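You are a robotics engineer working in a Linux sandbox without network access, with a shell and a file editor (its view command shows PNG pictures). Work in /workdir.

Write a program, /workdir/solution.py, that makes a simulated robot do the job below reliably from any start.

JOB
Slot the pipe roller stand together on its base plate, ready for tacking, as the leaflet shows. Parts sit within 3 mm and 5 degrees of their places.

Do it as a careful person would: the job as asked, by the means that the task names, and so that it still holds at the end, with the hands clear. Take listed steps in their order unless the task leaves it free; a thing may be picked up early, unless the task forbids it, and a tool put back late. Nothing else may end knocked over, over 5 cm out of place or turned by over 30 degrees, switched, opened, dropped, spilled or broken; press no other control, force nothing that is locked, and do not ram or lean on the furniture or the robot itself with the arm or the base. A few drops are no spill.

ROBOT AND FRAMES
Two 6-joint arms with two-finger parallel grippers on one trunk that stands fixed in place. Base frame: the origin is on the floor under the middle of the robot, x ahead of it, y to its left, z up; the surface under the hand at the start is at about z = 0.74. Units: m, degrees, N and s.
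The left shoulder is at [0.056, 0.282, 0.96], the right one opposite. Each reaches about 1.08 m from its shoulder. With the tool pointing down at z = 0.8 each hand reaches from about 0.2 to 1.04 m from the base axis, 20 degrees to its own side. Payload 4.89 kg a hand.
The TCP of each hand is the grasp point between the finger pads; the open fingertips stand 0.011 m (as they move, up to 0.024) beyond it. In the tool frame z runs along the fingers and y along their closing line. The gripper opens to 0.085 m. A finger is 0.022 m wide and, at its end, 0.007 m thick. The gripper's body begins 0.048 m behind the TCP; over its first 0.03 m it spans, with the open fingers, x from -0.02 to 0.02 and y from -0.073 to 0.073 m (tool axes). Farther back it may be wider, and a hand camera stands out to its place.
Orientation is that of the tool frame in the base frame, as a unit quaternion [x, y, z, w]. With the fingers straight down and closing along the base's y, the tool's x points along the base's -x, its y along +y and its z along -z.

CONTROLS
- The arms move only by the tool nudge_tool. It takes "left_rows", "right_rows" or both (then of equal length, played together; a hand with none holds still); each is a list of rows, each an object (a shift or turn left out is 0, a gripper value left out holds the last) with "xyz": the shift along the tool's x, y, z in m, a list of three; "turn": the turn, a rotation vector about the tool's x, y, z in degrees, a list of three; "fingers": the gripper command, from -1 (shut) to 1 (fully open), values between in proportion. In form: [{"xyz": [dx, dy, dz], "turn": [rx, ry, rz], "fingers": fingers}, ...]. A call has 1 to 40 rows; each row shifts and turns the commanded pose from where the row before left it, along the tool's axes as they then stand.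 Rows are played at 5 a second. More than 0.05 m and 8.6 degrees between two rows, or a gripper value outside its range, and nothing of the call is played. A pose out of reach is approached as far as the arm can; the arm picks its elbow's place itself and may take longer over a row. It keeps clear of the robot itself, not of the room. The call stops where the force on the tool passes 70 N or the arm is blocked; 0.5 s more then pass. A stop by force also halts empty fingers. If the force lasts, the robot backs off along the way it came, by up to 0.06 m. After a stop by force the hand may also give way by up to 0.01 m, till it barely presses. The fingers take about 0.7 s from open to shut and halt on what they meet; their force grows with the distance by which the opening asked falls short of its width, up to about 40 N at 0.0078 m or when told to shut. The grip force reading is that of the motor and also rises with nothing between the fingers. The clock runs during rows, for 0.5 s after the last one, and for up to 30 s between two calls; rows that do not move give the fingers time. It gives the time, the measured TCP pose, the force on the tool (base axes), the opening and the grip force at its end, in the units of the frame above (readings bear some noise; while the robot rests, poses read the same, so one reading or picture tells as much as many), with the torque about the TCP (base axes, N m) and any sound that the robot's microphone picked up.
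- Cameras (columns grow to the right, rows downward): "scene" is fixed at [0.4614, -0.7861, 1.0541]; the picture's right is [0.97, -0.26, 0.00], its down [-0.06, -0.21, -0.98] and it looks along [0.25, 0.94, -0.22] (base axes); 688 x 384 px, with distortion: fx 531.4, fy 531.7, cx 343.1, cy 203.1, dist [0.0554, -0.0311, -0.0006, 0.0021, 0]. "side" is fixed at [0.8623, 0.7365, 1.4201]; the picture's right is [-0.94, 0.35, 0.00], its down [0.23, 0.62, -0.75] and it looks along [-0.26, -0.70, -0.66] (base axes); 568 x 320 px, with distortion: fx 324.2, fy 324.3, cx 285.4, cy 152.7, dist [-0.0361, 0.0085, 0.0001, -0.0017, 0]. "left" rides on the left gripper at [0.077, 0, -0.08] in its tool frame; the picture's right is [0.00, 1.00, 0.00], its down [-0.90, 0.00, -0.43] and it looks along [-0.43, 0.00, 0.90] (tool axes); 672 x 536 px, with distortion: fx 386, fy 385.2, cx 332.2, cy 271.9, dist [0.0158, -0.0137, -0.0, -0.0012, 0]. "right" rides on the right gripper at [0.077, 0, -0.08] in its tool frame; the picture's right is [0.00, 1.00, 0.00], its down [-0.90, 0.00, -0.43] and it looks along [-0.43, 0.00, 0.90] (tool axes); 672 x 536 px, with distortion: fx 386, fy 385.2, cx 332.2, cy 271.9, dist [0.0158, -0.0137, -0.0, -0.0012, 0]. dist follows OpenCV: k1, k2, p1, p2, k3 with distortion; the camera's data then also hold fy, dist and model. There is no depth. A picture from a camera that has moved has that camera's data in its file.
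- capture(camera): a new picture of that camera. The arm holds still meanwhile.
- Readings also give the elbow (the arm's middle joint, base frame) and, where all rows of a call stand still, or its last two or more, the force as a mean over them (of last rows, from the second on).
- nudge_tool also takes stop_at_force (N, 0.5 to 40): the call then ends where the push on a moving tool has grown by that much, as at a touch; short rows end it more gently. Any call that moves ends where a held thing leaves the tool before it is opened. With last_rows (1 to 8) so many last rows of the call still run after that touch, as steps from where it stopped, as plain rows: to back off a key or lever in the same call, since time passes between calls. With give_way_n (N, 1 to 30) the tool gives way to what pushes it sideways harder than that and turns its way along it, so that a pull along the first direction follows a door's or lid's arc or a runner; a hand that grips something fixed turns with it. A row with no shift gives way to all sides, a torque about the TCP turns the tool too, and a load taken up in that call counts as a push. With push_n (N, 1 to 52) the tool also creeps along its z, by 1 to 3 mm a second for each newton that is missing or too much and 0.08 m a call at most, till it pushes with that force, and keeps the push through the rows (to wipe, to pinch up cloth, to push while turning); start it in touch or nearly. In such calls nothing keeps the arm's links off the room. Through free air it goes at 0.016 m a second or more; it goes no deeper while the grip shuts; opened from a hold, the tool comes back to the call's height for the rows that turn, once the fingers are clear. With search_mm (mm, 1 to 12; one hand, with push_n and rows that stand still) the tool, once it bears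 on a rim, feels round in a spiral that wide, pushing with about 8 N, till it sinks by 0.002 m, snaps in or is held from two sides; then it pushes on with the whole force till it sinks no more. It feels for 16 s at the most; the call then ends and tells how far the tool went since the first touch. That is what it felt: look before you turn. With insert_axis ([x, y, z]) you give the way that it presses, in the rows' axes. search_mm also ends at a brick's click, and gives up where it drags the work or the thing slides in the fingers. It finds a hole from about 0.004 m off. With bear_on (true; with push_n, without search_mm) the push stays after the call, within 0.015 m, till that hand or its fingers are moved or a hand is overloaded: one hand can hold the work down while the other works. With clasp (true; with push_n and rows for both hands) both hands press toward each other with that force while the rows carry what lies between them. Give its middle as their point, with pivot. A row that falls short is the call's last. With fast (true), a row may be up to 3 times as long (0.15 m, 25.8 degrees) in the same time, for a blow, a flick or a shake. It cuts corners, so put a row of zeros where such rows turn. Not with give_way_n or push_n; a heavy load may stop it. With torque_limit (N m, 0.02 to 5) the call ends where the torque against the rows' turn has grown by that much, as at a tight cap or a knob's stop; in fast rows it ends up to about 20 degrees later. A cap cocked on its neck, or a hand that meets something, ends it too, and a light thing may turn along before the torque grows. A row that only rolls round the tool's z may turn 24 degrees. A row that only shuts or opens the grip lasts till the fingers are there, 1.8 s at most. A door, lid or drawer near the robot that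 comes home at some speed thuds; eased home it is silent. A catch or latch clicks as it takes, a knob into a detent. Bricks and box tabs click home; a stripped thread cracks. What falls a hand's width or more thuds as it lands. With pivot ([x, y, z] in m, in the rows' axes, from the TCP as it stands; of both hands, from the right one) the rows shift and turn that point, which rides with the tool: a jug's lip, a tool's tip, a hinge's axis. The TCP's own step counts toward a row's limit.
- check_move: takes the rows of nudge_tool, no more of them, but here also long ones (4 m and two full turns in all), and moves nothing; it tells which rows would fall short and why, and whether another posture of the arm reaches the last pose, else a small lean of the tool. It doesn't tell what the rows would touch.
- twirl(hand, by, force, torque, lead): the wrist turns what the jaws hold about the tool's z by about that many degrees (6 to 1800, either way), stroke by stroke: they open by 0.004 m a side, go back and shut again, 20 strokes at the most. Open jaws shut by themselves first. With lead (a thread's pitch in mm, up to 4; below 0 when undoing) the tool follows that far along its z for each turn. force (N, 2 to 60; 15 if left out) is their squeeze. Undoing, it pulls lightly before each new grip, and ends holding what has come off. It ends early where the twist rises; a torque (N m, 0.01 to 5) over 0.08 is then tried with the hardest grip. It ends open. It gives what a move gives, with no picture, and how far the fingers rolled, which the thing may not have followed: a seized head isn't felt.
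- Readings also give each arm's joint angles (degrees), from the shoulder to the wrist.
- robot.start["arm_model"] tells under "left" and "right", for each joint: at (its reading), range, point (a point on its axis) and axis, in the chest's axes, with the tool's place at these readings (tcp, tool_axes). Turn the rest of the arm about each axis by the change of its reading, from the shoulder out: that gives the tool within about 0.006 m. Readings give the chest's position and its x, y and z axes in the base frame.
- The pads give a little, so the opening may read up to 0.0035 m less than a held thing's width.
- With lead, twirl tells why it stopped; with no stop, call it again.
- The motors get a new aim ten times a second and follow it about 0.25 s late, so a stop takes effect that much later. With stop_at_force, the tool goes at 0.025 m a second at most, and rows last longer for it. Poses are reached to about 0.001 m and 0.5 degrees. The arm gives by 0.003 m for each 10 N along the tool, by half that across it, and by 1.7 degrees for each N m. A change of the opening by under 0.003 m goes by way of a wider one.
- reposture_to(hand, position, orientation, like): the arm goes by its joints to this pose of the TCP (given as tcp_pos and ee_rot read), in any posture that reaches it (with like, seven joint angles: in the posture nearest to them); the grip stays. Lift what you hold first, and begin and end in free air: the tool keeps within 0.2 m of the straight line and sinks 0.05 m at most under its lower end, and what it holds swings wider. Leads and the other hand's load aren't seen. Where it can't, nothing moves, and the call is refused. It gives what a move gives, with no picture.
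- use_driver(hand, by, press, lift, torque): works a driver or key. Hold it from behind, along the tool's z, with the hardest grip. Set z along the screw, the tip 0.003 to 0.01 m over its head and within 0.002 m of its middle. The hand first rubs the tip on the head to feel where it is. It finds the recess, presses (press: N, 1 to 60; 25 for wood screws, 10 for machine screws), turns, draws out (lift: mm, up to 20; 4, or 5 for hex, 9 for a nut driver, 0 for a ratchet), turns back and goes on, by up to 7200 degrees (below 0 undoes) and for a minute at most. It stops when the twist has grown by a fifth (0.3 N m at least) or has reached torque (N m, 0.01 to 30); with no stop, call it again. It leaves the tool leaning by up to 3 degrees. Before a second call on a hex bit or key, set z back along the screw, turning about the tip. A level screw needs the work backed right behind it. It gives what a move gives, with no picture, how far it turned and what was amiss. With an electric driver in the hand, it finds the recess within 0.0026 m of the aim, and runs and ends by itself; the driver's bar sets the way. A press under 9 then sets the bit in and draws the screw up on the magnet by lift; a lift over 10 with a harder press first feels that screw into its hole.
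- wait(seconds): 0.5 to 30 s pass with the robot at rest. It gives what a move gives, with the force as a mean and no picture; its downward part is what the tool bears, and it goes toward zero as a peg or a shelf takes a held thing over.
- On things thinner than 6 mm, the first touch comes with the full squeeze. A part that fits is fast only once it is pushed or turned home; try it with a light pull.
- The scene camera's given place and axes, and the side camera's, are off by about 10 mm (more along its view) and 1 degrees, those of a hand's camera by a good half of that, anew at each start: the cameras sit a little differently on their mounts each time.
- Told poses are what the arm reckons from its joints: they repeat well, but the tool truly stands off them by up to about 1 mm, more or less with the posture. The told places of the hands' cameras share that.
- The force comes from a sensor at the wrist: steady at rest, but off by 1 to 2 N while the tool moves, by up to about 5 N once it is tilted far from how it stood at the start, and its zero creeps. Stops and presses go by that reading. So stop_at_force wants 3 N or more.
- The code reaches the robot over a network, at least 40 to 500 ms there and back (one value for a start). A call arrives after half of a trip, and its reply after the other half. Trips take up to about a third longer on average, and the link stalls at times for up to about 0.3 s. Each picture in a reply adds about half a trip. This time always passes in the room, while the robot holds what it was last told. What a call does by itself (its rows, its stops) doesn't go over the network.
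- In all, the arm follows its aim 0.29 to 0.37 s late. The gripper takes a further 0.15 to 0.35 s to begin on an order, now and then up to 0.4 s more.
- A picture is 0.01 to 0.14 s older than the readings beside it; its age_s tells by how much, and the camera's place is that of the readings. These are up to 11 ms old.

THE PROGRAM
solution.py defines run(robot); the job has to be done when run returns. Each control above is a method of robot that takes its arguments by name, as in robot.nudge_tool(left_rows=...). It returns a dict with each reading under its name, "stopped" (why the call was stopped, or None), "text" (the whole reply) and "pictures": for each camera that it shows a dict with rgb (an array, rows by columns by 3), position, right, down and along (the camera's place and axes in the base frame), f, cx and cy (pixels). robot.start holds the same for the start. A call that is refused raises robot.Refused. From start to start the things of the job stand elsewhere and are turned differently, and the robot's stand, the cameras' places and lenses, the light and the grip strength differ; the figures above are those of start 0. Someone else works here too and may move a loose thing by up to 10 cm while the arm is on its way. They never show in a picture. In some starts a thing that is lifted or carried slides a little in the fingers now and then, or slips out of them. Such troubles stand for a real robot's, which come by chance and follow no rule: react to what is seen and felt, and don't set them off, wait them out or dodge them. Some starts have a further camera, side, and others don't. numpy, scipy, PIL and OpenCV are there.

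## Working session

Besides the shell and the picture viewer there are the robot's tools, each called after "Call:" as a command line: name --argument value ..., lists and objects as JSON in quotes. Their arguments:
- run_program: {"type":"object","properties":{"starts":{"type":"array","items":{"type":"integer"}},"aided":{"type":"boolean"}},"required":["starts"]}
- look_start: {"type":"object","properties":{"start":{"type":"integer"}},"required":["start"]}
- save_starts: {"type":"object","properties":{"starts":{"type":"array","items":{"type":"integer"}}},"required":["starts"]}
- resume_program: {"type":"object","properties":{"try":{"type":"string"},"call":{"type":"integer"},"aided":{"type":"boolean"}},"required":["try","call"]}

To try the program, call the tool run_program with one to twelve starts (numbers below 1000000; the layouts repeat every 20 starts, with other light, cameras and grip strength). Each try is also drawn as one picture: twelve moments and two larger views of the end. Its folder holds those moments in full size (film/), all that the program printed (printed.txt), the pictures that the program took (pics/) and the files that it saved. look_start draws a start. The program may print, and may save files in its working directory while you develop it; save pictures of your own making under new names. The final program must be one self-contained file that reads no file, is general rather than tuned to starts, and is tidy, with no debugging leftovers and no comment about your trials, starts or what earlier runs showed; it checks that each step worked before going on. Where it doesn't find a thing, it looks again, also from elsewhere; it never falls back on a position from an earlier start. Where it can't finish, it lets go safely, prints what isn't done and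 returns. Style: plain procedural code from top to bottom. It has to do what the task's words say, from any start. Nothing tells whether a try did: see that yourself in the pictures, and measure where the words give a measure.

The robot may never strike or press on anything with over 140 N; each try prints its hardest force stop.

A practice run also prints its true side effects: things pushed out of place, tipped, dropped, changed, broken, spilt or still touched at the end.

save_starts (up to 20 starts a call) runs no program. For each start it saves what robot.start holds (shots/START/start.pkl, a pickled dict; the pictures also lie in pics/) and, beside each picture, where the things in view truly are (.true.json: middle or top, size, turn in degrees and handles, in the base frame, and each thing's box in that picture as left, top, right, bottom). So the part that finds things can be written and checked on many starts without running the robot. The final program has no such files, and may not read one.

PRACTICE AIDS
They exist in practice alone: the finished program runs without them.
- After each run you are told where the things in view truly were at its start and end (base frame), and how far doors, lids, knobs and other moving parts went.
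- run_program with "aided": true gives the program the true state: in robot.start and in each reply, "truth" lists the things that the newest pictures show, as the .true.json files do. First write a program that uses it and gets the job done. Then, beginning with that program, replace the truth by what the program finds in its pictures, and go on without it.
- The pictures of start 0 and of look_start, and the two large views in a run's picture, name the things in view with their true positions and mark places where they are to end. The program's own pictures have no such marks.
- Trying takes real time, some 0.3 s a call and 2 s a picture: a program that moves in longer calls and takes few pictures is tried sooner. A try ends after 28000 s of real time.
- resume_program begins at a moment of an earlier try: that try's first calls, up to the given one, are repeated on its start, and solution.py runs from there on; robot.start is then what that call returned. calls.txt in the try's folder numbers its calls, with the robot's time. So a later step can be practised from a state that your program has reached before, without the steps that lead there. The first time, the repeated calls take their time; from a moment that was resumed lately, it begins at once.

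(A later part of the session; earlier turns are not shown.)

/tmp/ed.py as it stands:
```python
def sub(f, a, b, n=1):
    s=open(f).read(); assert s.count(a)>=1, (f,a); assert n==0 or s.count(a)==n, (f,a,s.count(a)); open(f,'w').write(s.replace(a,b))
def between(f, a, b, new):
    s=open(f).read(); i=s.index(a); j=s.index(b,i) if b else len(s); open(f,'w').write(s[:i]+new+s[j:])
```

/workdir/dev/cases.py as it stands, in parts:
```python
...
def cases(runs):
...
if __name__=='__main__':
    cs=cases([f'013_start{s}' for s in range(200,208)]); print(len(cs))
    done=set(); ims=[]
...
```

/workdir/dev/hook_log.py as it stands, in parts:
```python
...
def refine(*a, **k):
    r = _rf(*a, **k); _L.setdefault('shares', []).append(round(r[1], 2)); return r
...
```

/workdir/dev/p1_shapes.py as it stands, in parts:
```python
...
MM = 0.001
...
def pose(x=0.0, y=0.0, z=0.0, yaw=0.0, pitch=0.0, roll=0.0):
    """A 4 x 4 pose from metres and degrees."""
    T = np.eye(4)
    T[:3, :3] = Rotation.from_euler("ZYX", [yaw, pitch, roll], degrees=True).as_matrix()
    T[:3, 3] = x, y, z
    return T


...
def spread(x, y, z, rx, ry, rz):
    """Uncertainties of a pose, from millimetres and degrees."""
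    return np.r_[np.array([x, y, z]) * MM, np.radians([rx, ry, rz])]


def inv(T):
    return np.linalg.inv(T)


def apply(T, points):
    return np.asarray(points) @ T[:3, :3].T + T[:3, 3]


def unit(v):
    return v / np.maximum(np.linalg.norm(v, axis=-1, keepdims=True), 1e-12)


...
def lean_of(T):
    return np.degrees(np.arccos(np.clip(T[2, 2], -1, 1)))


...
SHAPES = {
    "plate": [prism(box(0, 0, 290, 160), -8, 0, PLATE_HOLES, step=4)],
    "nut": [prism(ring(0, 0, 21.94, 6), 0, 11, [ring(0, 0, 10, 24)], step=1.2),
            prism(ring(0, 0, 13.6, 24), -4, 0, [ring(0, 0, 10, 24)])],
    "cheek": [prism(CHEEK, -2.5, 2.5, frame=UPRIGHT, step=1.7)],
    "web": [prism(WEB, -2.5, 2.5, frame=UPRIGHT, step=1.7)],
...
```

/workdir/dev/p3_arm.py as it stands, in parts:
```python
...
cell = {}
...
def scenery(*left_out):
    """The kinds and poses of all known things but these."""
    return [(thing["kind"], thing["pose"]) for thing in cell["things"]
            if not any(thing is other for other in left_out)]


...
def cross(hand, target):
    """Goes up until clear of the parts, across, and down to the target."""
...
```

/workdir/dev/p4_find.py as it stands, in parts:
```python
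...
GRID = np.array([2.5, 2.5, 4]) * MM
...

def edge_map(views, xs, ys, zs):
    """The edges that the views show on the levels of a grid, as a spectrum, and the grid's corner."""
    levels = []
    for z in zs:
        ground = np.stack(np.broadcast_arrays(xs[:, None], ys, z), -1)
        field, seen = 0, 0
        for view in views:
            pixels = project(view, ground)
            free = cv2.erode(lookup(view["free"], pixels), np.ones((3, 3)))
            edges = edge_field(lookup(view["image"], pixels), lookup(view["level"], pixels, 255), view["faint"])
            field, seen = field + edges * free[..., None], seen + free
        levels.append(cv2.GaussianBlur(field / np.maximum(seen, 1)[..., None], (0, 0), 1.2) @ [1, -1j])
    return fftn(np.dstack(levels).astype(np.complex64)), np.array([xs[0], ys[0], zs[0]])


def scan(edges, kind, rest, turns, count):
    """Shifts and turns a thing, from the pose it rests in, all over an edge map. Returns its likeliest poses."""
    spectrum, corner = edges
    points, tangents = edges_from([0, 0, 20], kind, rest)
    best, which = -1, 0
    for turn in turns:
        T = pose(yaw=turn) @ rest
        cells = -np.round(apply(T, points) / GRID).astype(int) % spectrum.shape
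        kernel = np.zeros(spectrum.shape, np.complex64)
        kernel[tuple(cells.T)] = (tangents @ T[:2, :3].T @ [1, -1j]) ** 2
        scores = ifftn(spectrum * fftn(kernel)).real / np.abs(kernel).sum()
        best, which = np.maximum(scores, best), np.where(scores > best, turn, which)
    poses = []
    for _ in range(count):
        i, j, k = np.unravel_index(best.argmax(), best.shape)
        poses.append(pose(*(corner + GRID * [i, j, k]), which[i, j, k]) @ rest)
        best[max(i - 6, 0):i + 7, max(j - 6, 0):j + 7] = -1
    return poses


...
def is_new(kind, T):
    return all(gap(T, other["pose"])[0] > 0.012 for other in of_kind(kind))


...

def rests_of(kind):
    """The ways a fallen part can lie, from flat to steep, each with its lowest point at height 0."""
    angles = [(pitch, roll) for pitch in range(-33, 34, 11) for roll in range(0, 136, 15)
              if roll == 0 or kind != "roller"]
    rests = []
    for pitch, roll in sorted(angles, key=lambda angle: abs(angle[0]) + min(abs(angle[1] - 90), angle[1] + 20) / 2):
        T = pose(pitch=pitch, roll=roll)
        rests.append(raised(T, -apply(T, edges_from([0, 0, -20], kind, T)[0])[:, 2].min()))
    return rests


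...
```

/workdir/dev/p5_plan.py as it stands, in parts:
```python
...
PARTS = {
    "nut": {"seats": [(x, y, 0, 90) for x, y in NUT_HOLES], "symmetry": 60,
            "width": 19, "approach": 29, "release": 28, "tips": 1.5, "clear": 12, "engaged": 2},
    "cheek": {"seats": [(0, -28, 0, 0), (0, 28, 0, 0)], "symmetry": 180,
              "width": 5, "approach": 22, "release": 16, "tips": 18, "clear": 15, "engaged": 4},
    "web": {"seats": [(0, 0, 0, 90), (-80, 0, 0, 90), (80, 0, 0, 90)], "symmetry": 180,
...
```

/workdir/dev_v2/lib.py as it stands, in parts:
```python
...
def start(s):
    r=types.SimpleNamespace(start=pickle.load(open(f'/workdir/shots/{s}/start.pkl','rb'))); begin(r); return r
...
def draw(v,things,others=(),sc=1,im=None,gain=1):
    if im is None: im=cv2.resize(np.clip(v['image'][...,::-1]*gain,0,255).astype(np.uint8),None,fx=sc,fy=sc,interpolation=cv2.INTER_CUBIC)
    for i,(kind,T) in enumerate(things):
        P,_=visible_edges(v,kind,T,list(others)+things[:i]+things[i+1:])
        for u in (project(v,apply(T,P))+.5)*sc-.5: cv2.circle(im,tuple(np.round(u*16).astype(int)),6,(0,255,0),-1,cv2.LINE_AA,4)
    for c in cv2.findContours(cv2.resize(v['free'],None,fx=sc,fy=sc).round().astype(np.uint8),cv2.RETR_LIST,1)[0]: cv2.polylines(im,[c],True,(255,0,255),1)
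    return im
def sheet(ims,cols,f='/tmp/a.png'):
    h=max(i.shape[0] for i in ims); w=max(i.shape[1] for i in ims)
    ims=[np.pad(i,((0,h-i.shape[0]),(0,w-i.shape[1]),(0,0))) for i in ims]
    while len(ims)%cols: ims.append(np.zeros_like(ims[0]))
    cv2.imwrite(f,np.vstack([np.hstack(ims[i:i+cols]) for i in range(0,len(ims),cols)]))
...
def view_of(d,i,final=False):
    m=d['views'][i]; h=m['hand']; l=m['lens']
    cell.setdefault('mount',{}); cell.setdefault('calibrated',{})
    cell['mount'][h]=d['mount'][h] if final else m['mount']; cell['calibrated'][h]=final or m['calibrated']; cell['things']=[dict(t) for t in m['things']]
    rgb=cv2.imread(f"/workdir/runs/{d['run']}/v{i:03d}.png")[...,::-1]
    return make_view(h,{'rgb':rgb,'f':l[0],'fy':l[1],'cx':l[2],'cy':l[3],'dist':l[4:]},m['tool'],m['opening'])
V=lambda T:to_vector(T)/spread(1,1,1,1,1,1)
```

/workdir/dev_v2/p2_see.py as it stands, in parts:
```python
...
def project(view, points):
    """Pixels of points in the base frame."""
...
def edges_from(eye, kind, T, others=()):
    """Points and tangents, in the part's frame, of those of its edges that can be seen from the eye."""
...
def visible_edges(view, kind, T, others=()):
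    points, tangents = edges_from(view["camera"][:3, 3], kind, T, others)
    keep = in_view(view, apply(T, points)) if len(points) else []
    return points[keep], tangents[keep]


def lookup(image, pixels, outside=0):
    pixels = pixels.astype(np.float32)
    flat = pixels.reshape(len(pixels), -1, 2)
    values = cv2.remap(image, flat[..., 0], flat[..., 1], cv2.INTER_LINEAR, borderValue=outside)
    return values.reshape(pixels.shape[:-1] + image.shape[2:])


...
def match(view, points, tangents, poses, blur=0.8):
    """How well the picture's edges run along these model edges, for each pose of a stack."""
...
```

View /tmp/a.png

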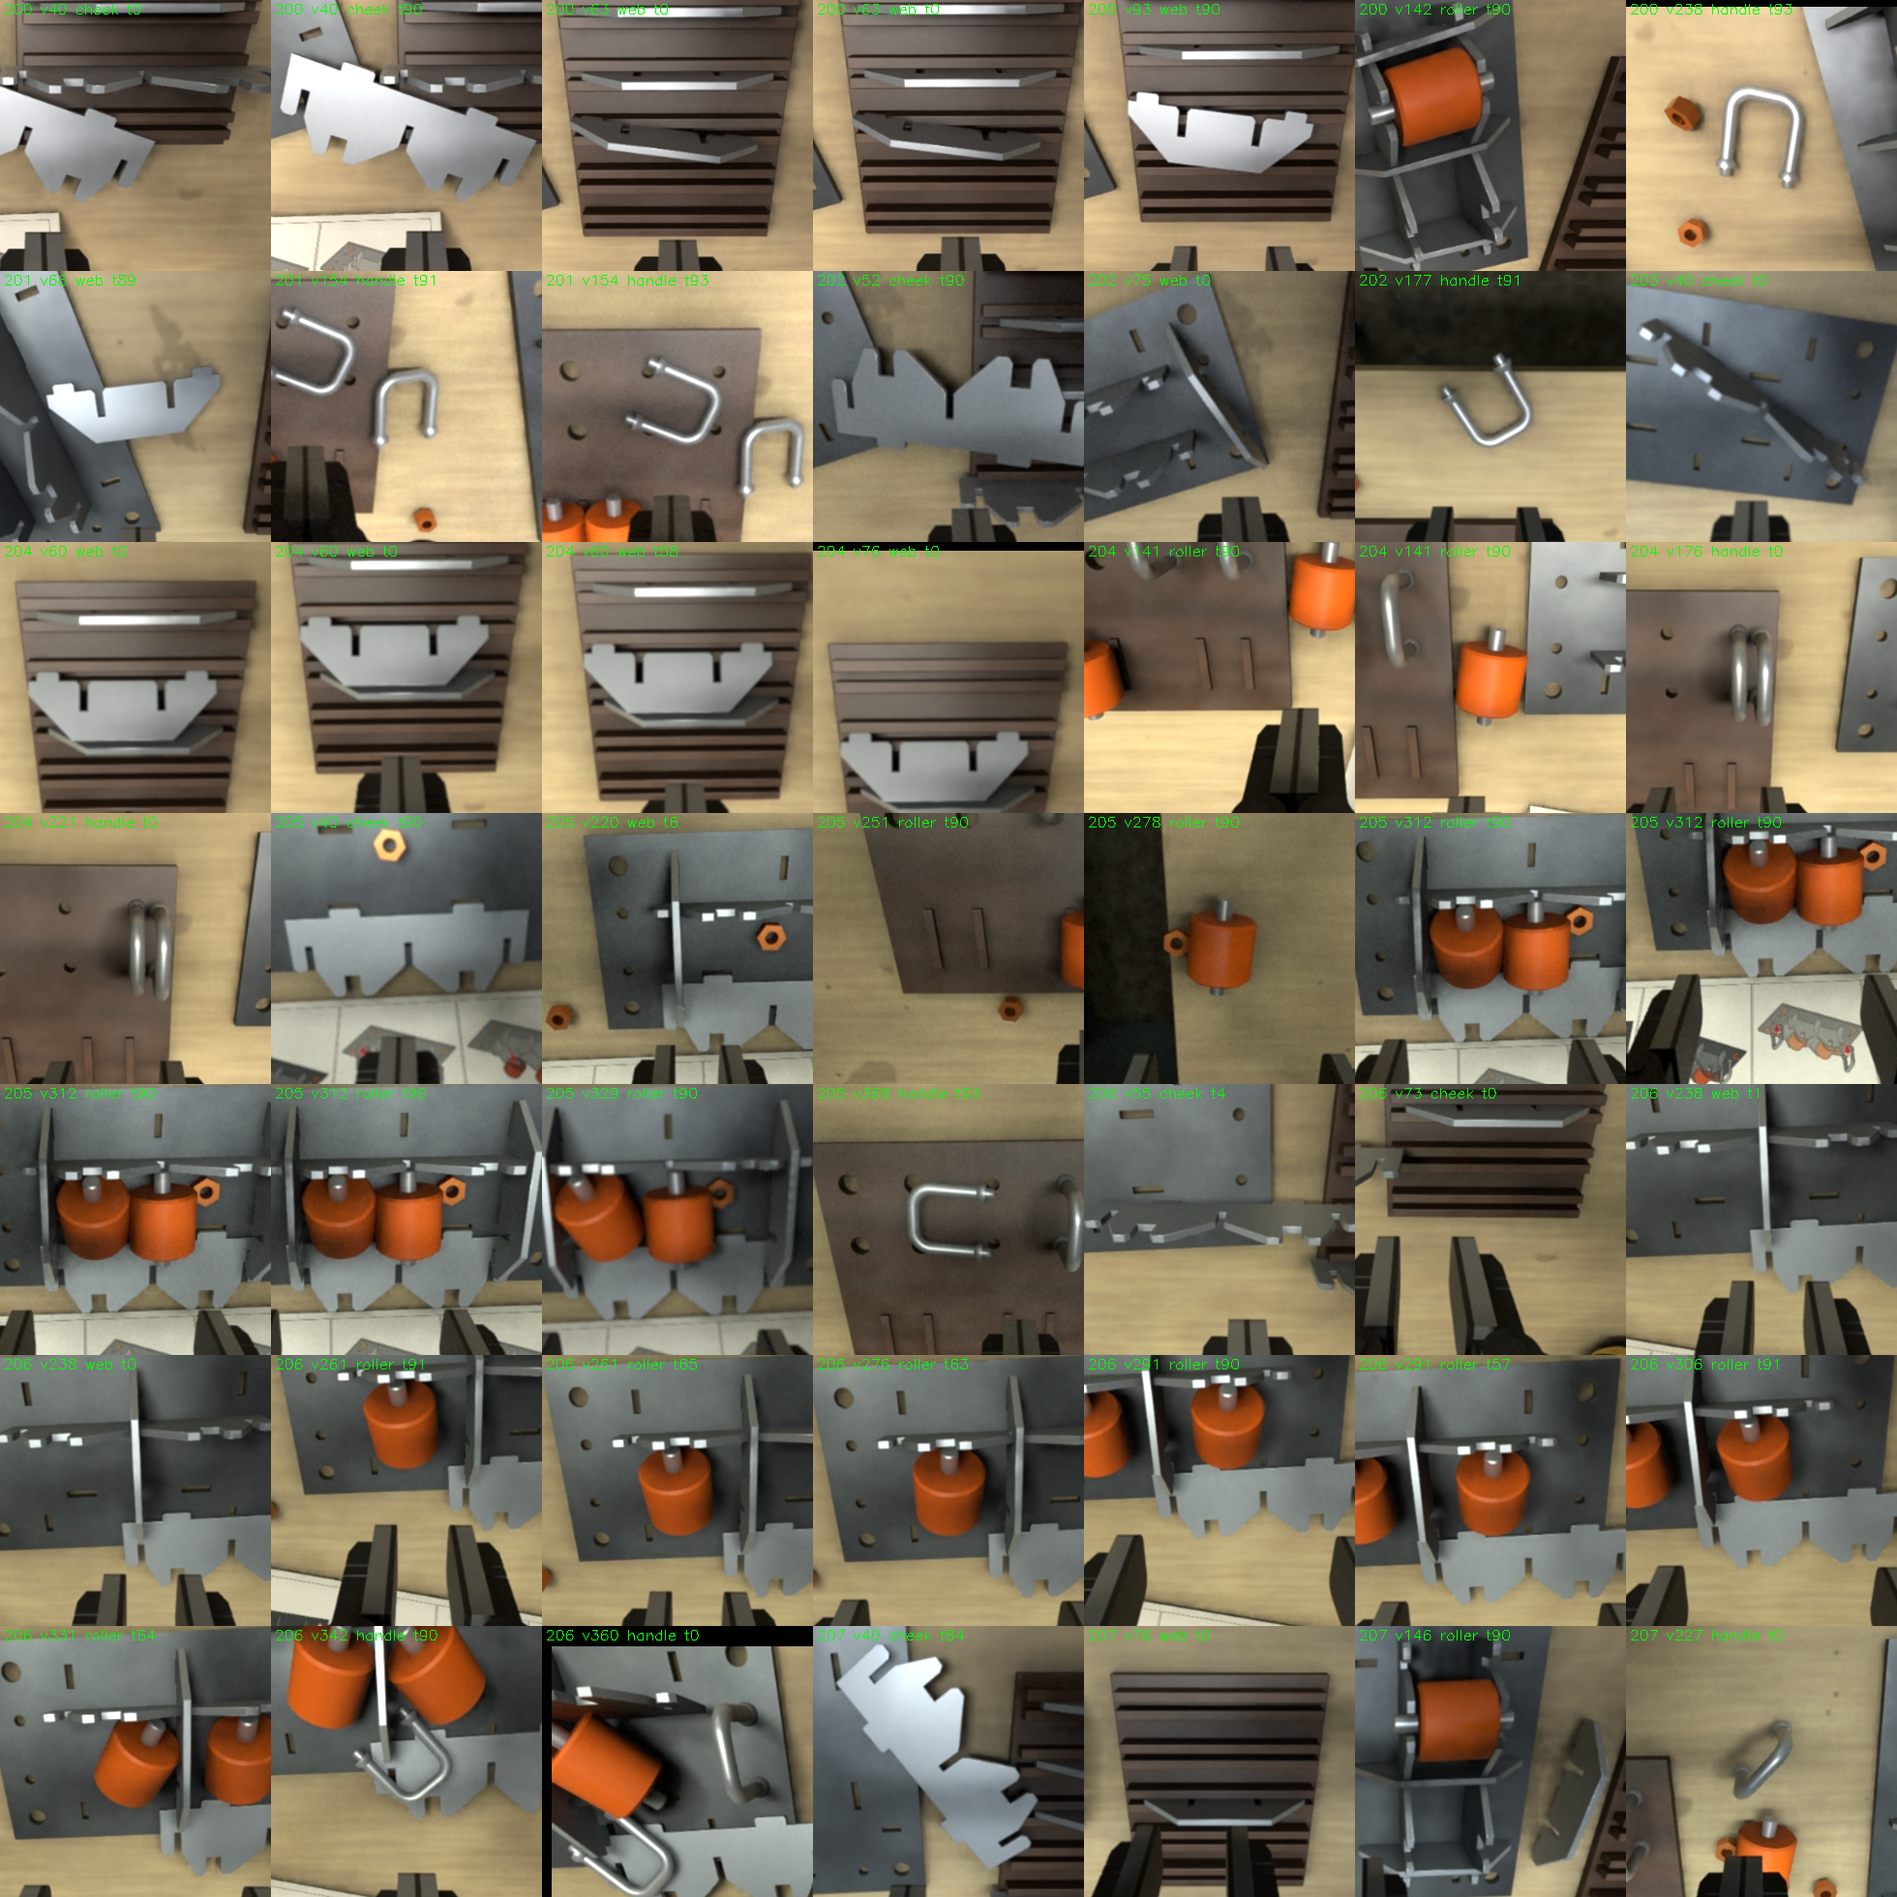

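```bash
cd /workdir/dev; python - <<'E'
exec(open('/tmp/ed.py').read())
between('p4_find.py','def edge_map(','def scan(','''def edge_map(views, xs, ys, zs):
    """The edges that the views show on the levels of a grid, as a spectrum, and the grid's corner."""
    fields = [cv2.GaussianBlur(view["field"] * view["free"][..., None], (0, 0), 1.8) for view in views]
    levels = []
    for z in zs:
        ground = np.stack(np.broadcast_arrays(xs[:, None], ys, z), -1)
        total, seen = 0, 0
        for view, field in zip(views, fields):
            pixels = project(view, ground)
            ahead = unit(np.gradient(pixels, axis=0)) @ [1, -1j]
            total, seen = total - lookup(field, pixels) @ [1, 1j] * ahead ** 2, seen + lookup(view["free"], pixels)
        levels.append(total / np.maximum(seen, 1))
    return fftn(np.dstack(levels).astype(np.complex64)), np.array([xs[0], ys[0], zs[0]])


''')
sub('p4_find.py','(tangents @ T[:2, :3].T @ [1, -1j]) ** 2','(tangents @ T[:2, :3].T @ [1, 1j]) ** 2')
sub('p4_find.py','def rests_of(','''def unexplained(view):
    """The view without the edges of the known things in its edge field."""
    known = np.zeros_like(view["field"])
    for thing in cell["things"]:
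        points, tangents = visible_edges(view, thing["kind"], thing["pose"], scenery(thing))
        if len(points):
            T, half = thing["pose"], (3 if thing["kind"] not in PARTS else 1) * MM * tangents
            for a, b in zip(project(view, apply(T, points - half)), project(view, apply(T, points + half))):
                dx, dy = unit(b - a).tolist()
                cv2.line(known, a.round().astype(int), b.round().astype(int), (dy * dy - dx * dx, -2 * dx * dy), 5)
    return dict(view, field=view["field"] * ((unit(view["field"]) * known).sum(2, keepdims=True) < 0.6))


def novelty(views, kind, T):
    """How much of a part's outline the edge fields show, if it lies at T. What other things would hide counts less."""
    found, count = 0, 0
    for view in views:
        points, tangents = visible_edges(view, kind, T, scenery())
        found += len(points) * match(view, points, tangents, T[None])[0] if len(points) else 0
        count += (len(points) + len(edges_from(view["camera"][:3, 3], kind, T)[0]) / 2) / 1.5
    return found / count


def rests_of(''')
E
cat > t_fall.py <<'E'
from cases import *
import sys
cs=cases([f'013_start{s}' for s in range(200,208)])
seen=set()
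for n,c in enumerate(cs):
    key=(c['run'],c['kind'],tuple((c['spot'][:2]/.08).round()))
    if key in seen: continue
    seen.add(key)
    if len(seen)%2!=int(sys.argv[1]): continue
    if c['run'][-3:] in ('205','206') and c['kind'] in ('web',): continue
    start(0); vs=[view_of(c['d'],c['i']+k) for k in range(3)]; kind,spot=c['kind'],c['spot']; t0=time.time()
    us=[unexplained(v) for v in vs]; span=np.arange(-48,48)
    edges=edge_map(us, spot[0] + GRID[0] * span, spot[1] + GRID[1] * span, cell["table"] + GRID[2] * np.arange(24))
    rs=rests_of(kind); res=[]
    for k,rest in enumerate(rs[:14]):
        for T in scan(edges,kind,rest,range(0,360,5),2):
            T,share,_=refine(vs,kind,T,spread(5,5,5,0 if kind=='roller' else 8,8,8),scenery(),(5,4,3,2,1.5,1,1))
            if not is_new(kind,T): continue
            err=min([np.linalg.norm((T@pose(z=c['off']))[:3,3]-t['centre']) for t in c['truth']],default=1)
            res.append((novelty(us,kind,T),share,err,k,lean_of(T)))
    near=[(np.round(np.array(t['centre'][:2])-spot[:2],2).tolist(),t['tilt']) for t in c['truth'] if np.abs(np.array(t['centre'][:2])-spot[:2]).max()<.12]
    f=lambda L:'n%.2f s%.2f e%.0f k%d l%.0f'%(lambda r:(r[0],r[1],r[2]*1000,r[3],r[4]))(max(L)) if L else '-'
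    print(c['run'][-3:],c['i'],kind,'TRUE',f([r for r in res if r[2]<.004]),'| FALSE',f([r for r in res if r[2]>=.004]),near,flush=True)
E
export OMP_NUM_THREADS=1 OPENBLAS_NUM_THREADS=1; (python t_fall.py 0 > /tmp/p1.txt 2>&1 &); python t_fall.py 1 > /tmp/p2.txt 2>&1; sleep 15; sort -k3,3 -k1,1 /tmp/p1.txt /tmp/p2.txt | cut -c1-140
```

```text
200 40 cheek TRUE n0.62 s0.84 e1 k0 l90 | FALSE n0.22 s0.34 e97 k0 l90 [([0.0, 0.08], 0), ([0.01, -0.0], 90)]
202 52 cheek TRUE n0.54 s0.82 e1 k11 l90 | FALSE n0.25 s0.38 e14 k1 l80 [([-0.01, -0.0], 90)]
203 40 cheek TRUE n0.50 s0.77 e1 k3 l0 | FALSE n0.10 s0.16 e56 k4 l87 [([-0.0, -0.0], 0)]
205 102 cheek TRUE - | FALSE n0.21 s0.32 e293 k8 l18 []
205 40 cheek TRUE n0.61 s0.82 e2 k7 l90 | FALSE n0.21 s0.35 e80 k2 l96 [([0.01, 0.0], 90)]
205 63 cheek TRUE - | FALSE n0.19 s0.25 e383 k8 l11 []
205 66 cheek TRUE n0.62 s0.85 e2 k7 l92 | FALSE n0.22 s0.27 e83 k8 l12 [([0.04, 0.0], 90)]
206 52 cheek TRUE - | FALSE n0.09 s0.27 e457 k0 l90 []
206 55 cheek TRUE n0.50 s0.82 e1 k3 l4 | FALSE n0.22 s0.34 e4 k13 l8 [([0.0, -0.01], 4)]
206 58 cheek TRUE - | FALSE n0.20 s0.37 e193 k8 l17 [([0.02, -0.11], 4)]
207 40 cheek TRUE n0.69 s0.83 e1 k1 l84 | FALSE n0.21 s0.30 e97 k0 l83 [([-0.01, 0.01], 84)]
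200 223 handle TRUE - | FALSE n0.12 s0.31 e410 k7 l121 []
200 238 handle TRUE n0.39 s0.58 e4 k10 l98 | FALSE n0.39 s0.55 e5 k7 l112 [([-0.05, -0.04], 93)]
200 241 handle TRUE - | FALSE n0.17 s0.45 e269 k3 l2 []
200 254 handle TRUE - | FALSE n0.35 s0.42 e616 k13 l10 []
200 257 handle TRUE - | FALSE n0.18 s0.34 e417 k5 l90 []
200 271 handle TRUE - | FALSE n0.30 s0.46 e370 k8 l19 []
200 294 handle TRUE - | FALSE n0.29 s0.47 e360 k8 l19 []
200 300 handle TRUE - | FALSE n0.43 s0.48 e617 k13 l11 []
201 144 handle TRUE - | FALSE n0.15 s0.44 e424 k4 l95 []
201 154 handle TRUE n0.38 s0.45 e4 k2 l101 | FALSE n0.33 s0.50 e5 k2 l100 [([0.05, 0.09], 91), ([0.01, 0.01], 93)]
201 177 handle TRUE - | FALSE n0.14 s0.44 e515 k10 l103 []
201 203 handle TRUE - | FALSE n0.18 s0.25 e305 k0 l90 []
201 216 handle TRUE - | FALSE n0.52 s0.43 e802 k13 l11 []
202 119 handle TRUE - | FALSE n0.14 s0.35 e466 k12 l103 []
202 134 handle TRUE - | FALSE n0.19 s0.64 e106 k4 l94 []
202 174 handle TRUE - | FALSE n0.29 s0.38 e573 k8 l20 []
202 177 handle TRUE n0.34 s0.36 e2 k2 l98 | FALSE n0.40 s0.49 e4 k12 l102 [([0.01, 0.01], 91)]
203 102 handle TRUE - | FALSE n0.12 s0.35 e208 k4 l92 []
203 112 handle TRUE - | FALSE n0.23 s0.45 e183 k8 l18 []
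204 162 handle TRUE - | FALSE n0.13 s0.28 e466 k12 l108 []
204 173 handle TRUE - | FALSE n0.42 s0.44 e760 k3 l2 []
204 176 handle TRUE n0.25 s0.45 e1 k8 l12 | FALSE n0.26 s0.53 e14 k8 l14 [([0.0, 0.02], 0)]
204 179 handle TRUE - | FALSE n0.15 s0.30 e567 k12 l112 []
204 238 handle TRUE - | FALSE n0.12 s0.29 e575 k2 l105 []
204 241 handle TRUE - | FALSE n0.43 s0.40 e759 k3 l2 []
204 258 handle TRUE - | FALSE n0.11 s0.24 e459 k2 l101 []
205 368 handle TRUE n0.29 s0.48 e3 k5 l88 | FALSE n0.31 s0.33 e7 k1 l75 [([-0.0, -0.04], 93)]
205 371 handle TRUE n0.21 s0.33 e3 k12 l105 | FALSE n0.30 s0.41 e5 k1 l73 [([0.01, -0.01], 93)]
205 389 handle TRUE - | FALSE n0.18 s0.51 e454 k10 l103 []
205 395 handle TRUE - | FALSE n0.19 s0.38 e607 k8 l16 []
205 405 handle TRUE - | FALSE n0.30 s0.43 e633 k3 l2 []
205 430 handle TRUE - | FALSE n0.46 s0.49 e854 k3 l2 []
205 459 handle TRUE - | FALSE n0.15 s0.35 e672 k10 l101 []
206 342 handle TRUE n0.36 s0.51 e1 k10 l106 | FALSE n0.35 s0.55 e5 k7 l119 [([0.0, 0.0], 90)]
206 345 handle TRUE n0.40 s0.66 e3 k0 l84 | FALSE n0.38 s0.57 e6 k4 l81 [([0.09, -0.02], 90)]
206 360 handle TRUE - | FALSE n0.23 s0.33 e89 k12 l98 [([-0.07, -0.09], 0), ([-0.07, -0.09], 0)]
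207 227 handle TRUE n0.53 s0.74 e0 k3 l0 | FALSE n0.22 s0.30 e91 k11 l78 [([-0.0, 0.0], 0)]
200 121 roller TRUE - | FALSE n0.10 s0.24 e282 k3 l22 []
200 124 roller TRUE - | FALSE n0.02 s0.15 e389 k5 l33 []
200 145 roller TRUE - | FALSE n0.07 s0.30 e68 k3 l24 [([-0.02, 0.01], 90)]
200 148 roller TRUE - | FALSE n0.08 s0.26 e309 k0 l3 []
200 180 roller TRUE - | FALSE n0.06 s0.25 e418 k4 l22 []
200 196 roller TRUE - | FALSE n0.07 s0.29 e449 k0 l5 []
204 141 roller TRUE n0.50 s0.80 e1 k1 l0 | FALSE n0.22 s0.38 e11 k4 l19 [([0.07, -0.08], 90), ([-0.0, 0.0], 90)]
205 251 roller TRUE - | FALSE n0.08 s0.24 e48 k5 l29 [([0.01, -0.1], 90)]
205 254 roller TRUE - | FALSE n0.12 s0.36 e426 k1 l9 []
205 257 roller TRUE - | FALSE n0.04 s0.20 e486 k1 l9 []
205 278 roller TRUE n0.51 s0.78 e1 k0 l1 | FALSE n0.18 s0.40 e20 k2 l9 [([0.0, 0.0], 90)]
205 312 roller TRUE n0.54 s0.88 e1 k5 l35 | FALSE n0.24 s0.42 e12 k2 l13 [([0.01, 0.02], 90), ([-0.0, 0.0], 90), ([-0.0, -0.0], 90), ([0.01,
206 261 roller TRUE n0.63 s0.87 e1 k5 l26 | FALSE n0.33 s0.41 e9 k0 l9 [([0.0, 0.0], 91), ([-0.0, -0.0], 91), ([0.01, -0.0], 65)]
206 291 roller TRUE n0.65 s0.85 e1 k4 l34 | FALSE n0.32 s0.38 e8 k1 l11 [([-0.0, -0.0], 90), ([-0.0, -0.0], 90), ([0.0, 0.0], 57)]
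207 125 roller TRUE n0.54 s0.79 e1 k0 l0 | FALSE n0.22 s0.30 e23 k3 l15 []
207 128 roller TRUE - | FALSE n0.11 s0.41 e426 k0 l4 []
207 131 roller TRUE - | FALSE n0.10 s0.33 e391 k0 l2 []
207 165 roller TRUE - | FALSE n0.11 s0.25 e170 k5 l33 []
207 168 roller TRUE - | FALSE n0.05 s0.25 e392 k5 l30 []
207 197 roller TRUE - | FALSE n0.11 s0.27 e474 k4 l23 []
200 63 web TRUE - | FALSE n0.19 s0.46 e61 k8 l16 [([0.0, 0.01], 0), ([-0.0, 0.0], 0)]
200 82 web TRUE - | FALSE n0.40 s0.59 e35 k8 l15 [([0.06, 0.02], 0)]
201 66 web TRUE n0.64 s0.84 e1 k1 l90 | FALSE n0.19 s0.28 e15 k2 l97 [([-0.0, -0.0], 89)]
202 75 web TRUE n0.52 s0.81 e1 k3 l0 | FALSE n0.33 s0.46 e8 k8 l11 [([-0.0, 0.0], 0)]
204 60 web TRUE n0.47 s0.87 e1 k6 l59 | FALSE n0.32 s0.49 e67 k8 l15 [([-0.02, 0.01], 0), ([0.02, 0.01], 0), ([-0.0, 0.0], 58), ([0.02, 0.01
207 76 web TRUE - | FALSE n0.22 s0.40 e63 k1 l79 [([0.04, -0.0], 0)]
```

```bash
cd /workdir/dev; cat > /tmp/t_h.py <<'E'
import sys; sys.path.insert(0,'/workdir/dev')
from cases import *
cs=[c for c in cases([f'013_start{s}' for s in (200,201,202,205)]) if (c['run'][-3:],c['i']) in (('200',238),('201',154),('202',177),('205',368))]
ims=[]
for c in cs:
    start(0); vs=[view_of(c['d'],c['i']+k) for k in range(3)]; kind,spot='handle',c['spot']
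    t=min(c['truth'],key=lambda t:np.linalg.norm(np.array(t['centre'][:2])-spot[:2]))
    # brute force the yaw at the true centre
    cand=[pose(*t['centre'],y,0,t['tilt'])@pose(z=-.0265) for y in range(0,360,2)]
    T=max(cand,key=lambda T:novelty(vs,kind,T))
    T2,s,_=refine(vs,kind,T,spread(1,1,1,1,1,1),scenery(),(1.5,1,1,1))
    T3,s3,_=refine(vs,kind,T,spread(5,5,5,8,8,8),scenery(),(5,4,3,2,1.5,1,1))
    print(t['centre'],t['tilt'],'nov',novelty(vs,kind,T),novelty(vs,kind,T2),s,V(inv(T)@T2),'wide',novelty(vs,kind,T3),s3,V(inv(T)@T3))
    for v in vs[:2]:
        u=project(v,np.array([t['centre']]))[0].astype(int)
        for dr in ([],[(kind,T2)]):
            im=draw(v,dr,scenery(),sc=4); im=np.pad(im,((300,300),(300,300),(0,0)))[u[1]*4+80:u[1]*4+520,u[0]*4+80:u[0]*4+520]; ims.append(im)
sheet(ims,4)
E
python /tmp/t_h.py
```

```text
[0.682, -0.011, 0.746] 93 nov 0.3386490101117295 0.3358455991967965 0.6042973399162292 [ 0.47  0.49 -0.2  -0.65  0.46  0.27] wide 0.4062045188781541 0.5866045355796814 [-3.07  2.95 -1.39  3.66  1.27  0.07]
[0.757, -0.207, 0.758] 93 nov 0.32382537698515784 0.324213176375909 0.22736218571662903 [ 0.4  -0.13  0.08 -0.   -0.17  0.04] wide 0.2929314756636512 0.37507790327072144 [-0.45 -0.83  0.99 -3.34 -3.17  1.88]
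[0.538, -0.155, 0.746] 91 nov 0.3606741805361966 0.36126110702836717 0.5190860033035278 [ 0.01  0.53 -0.69 -0.17  0.83 -0.71] wide 0.38219170839311833 0.5065573453903198 [-1.56 -4.05 -0.92  2.01  0.65  1.84]
[0.707, -0.314, 0.758] 93 nov 0.34298129920872555 0.34712742827295906 0.4465586245059967 [-0.25  0.76 -0.39 -1.24  0.71 -0.04] wide 0.34500458579395604 0.44266802072525024 [-0.2   0.7  -0.37 -2.65  0.98  0.07]
```

View /tmp/a.png

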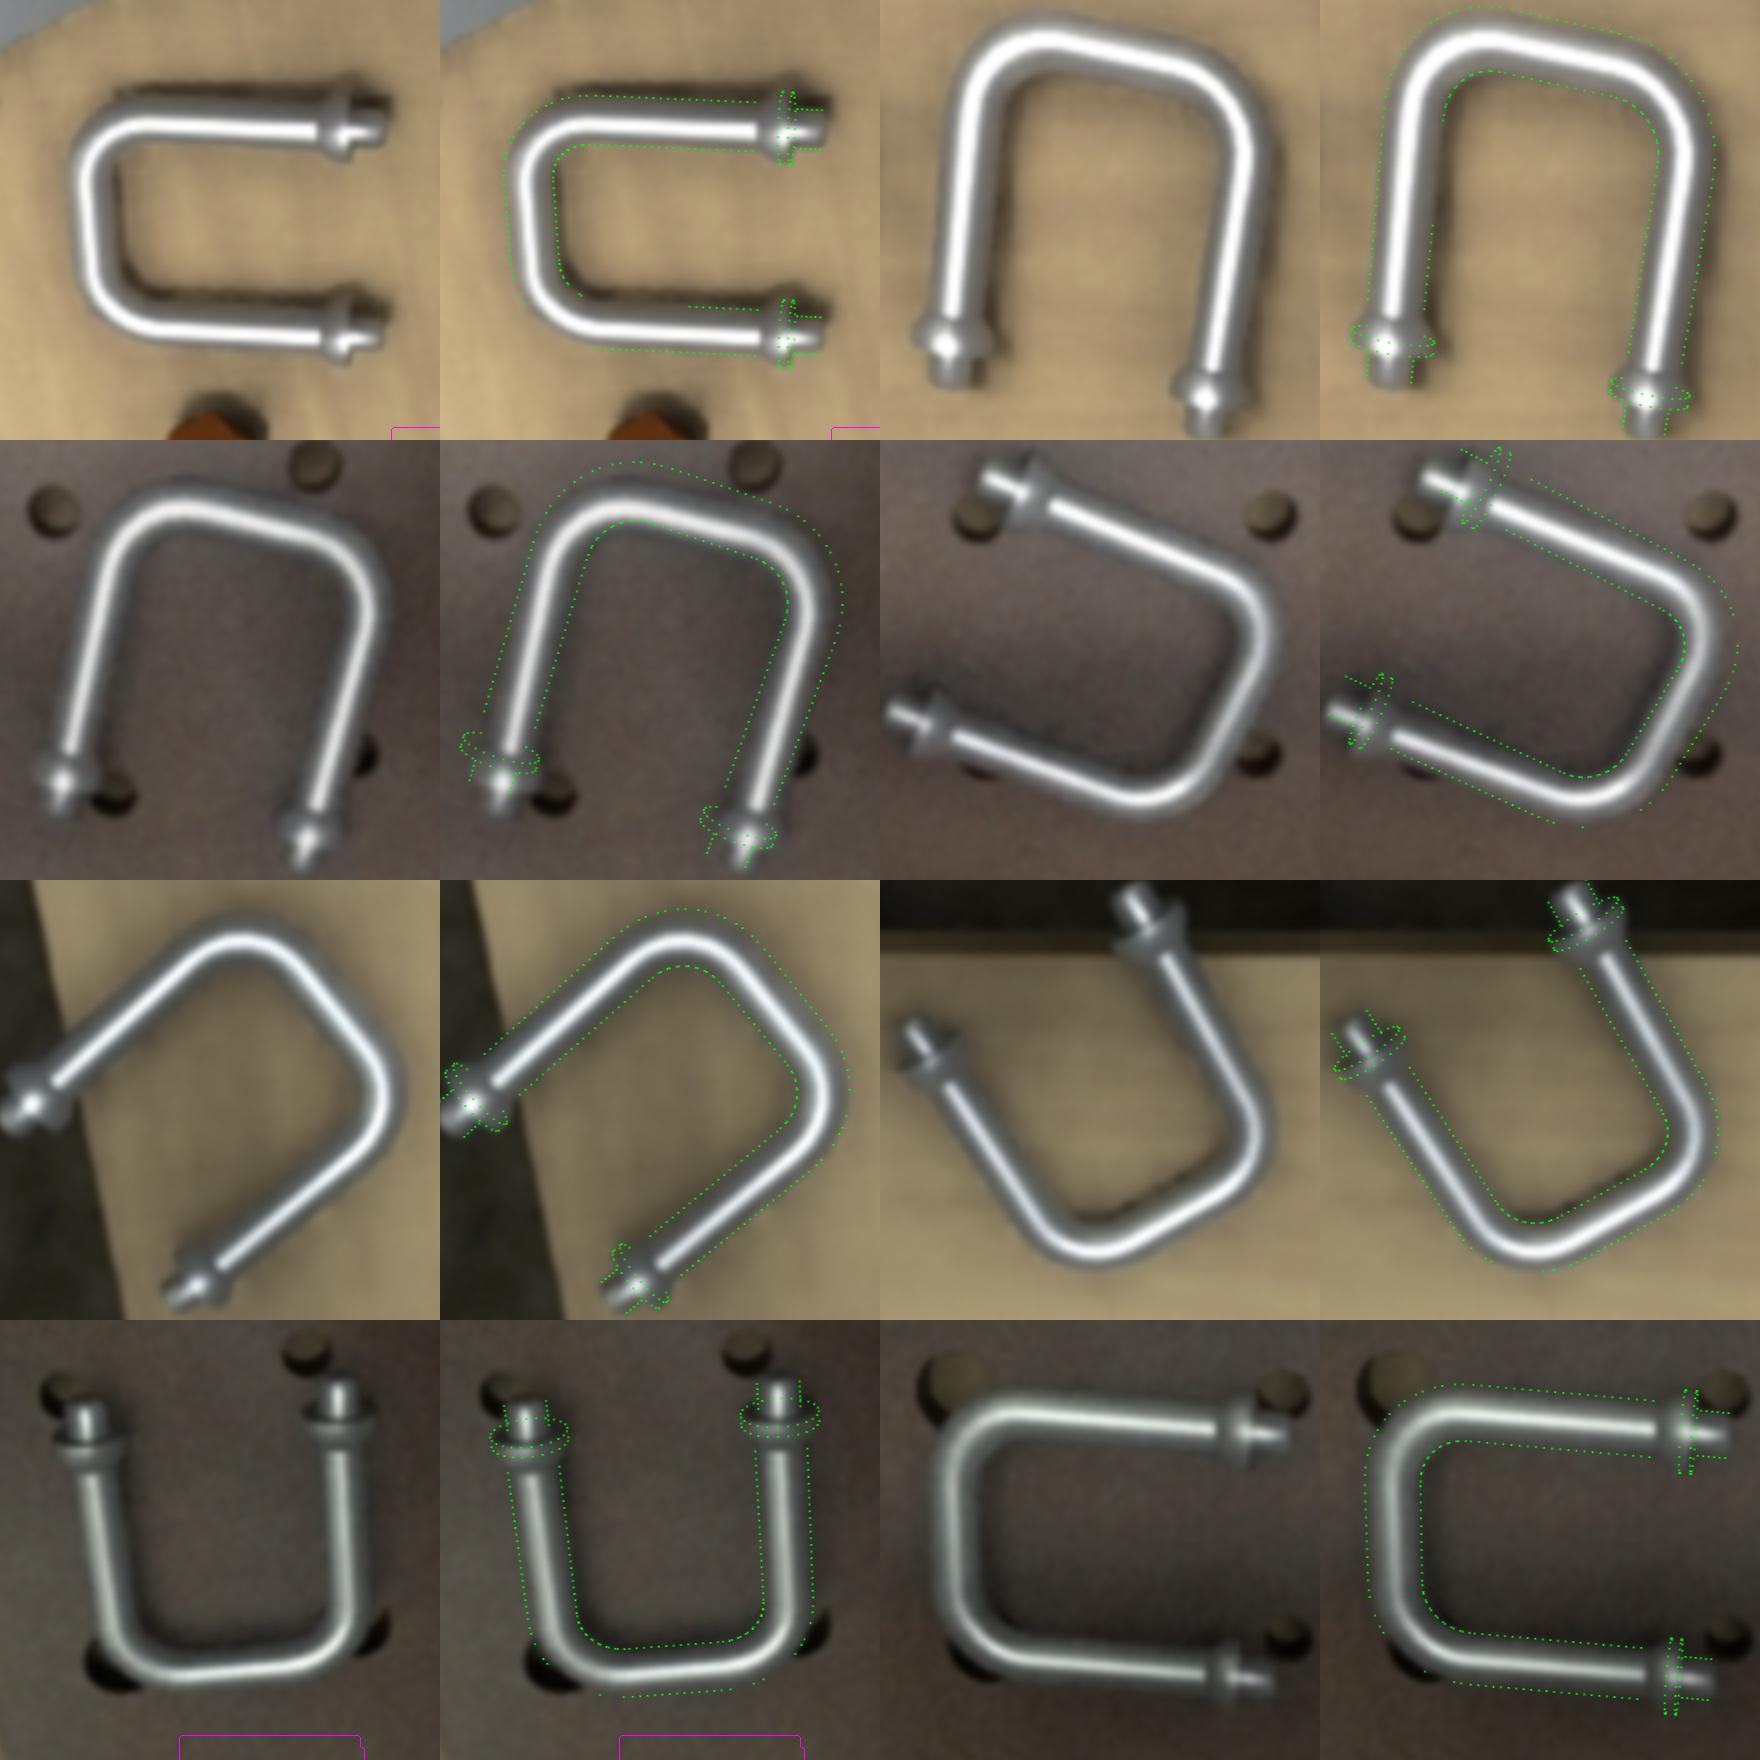

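```bash
cd /workdir/dev; cat > /tmp/t_h2.py <<'E'
import sys; sys.path.insert(0,'/workdir/dev')
from cases import *
cs=[c for c in cases([f'013_start{s}' for s in (200,201,202,205,206)]) if (c['run'][-3:],c['i']) in (('200',238),('201',154),('202',177),('205',368),('205',371),('206',345))]
tb=SHAPES['handle'][0]
for c in cs:
    start(0); vs=[view_of(c['d'],c['i']+k) for k in range(3)]; kind,spot='handle',c['spot']
    t=min(c['truth'],key=lambda t:np.linalg.norm(np.array(t['centre'][:2])-spot[:2]))
    cand=[pose(*t['centre'],y,0,t['tilt'])@pose(z=-.0265) for y in np.arange(0,360,1.)]
    def bright(T): return sum(lookup(v['image'],project(v,apply(T,tb['axis']))).mean() for v in vs)
    T=max(cand,key=bright); rows=[];ys=[];ws=[]
    for v in vs:
        A=apply(T,tb['axis']); tg=tb['tangents']@T[:3,:3].T; e=unit(v['camera'][:3,3]-A); side=unit(np.cross(tg,e))
        o=np.arange(-5,5.01,.1); prof=lookup(v['image'],project(v,A[:,None]+o[None,:,None]*MM*side[:,None])).mean(2)
        for k in range(len(A)):
            p=prof[k]; h=(p.max()+max(p[5],p[-6]))/2; m=p>h
            if p.max()>1.4*max(p[5],p[-6]) and A[k] is not None and tb['axis'][k,2]>.012:
                off=o[m].mean(); w=np.ptp(o[m])
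                # unknowns: xy shift of the part, gain towards vertical
                rows.append([side[k,0],side[k,1],side[k,2]]); ys.append(off); ws.append(w)
    x,res,_,_=np.linalg.lstsq(np.array(rows),np.array(ys),rcond=None)
    print(c['run'][-3:],c['i'],'apparent shift mm',x,'rms %.2f'%np.sqrt(res[0]/len(ys)),'width %.1f'%np.median(ws),len(ys))
E
python /tmp/t_h2.py
```

```text
200 238 apparent shift mm [-0.16 -0.86  2.97] rms 0.16 width 2.9 255
201 154 apparent shift mm [-1.13 -1.82  2.14] rms 0.15 width 3.1 255
202 177 apparent shift mm [-1.11 -0.14  2.97] rms 0.21 width 2.7 255
205 368 apparent shift mm [-0.29  0.49  3.03] rms 0.17 width 2.8 255
205 371 apparent shift mm [-0.29  0.54  3.72] rms 0.27 width 2.7 255
206 345 apparent shift mm [-1.51 -0.79  2.66] rms 0.34 width 2.8 193
```

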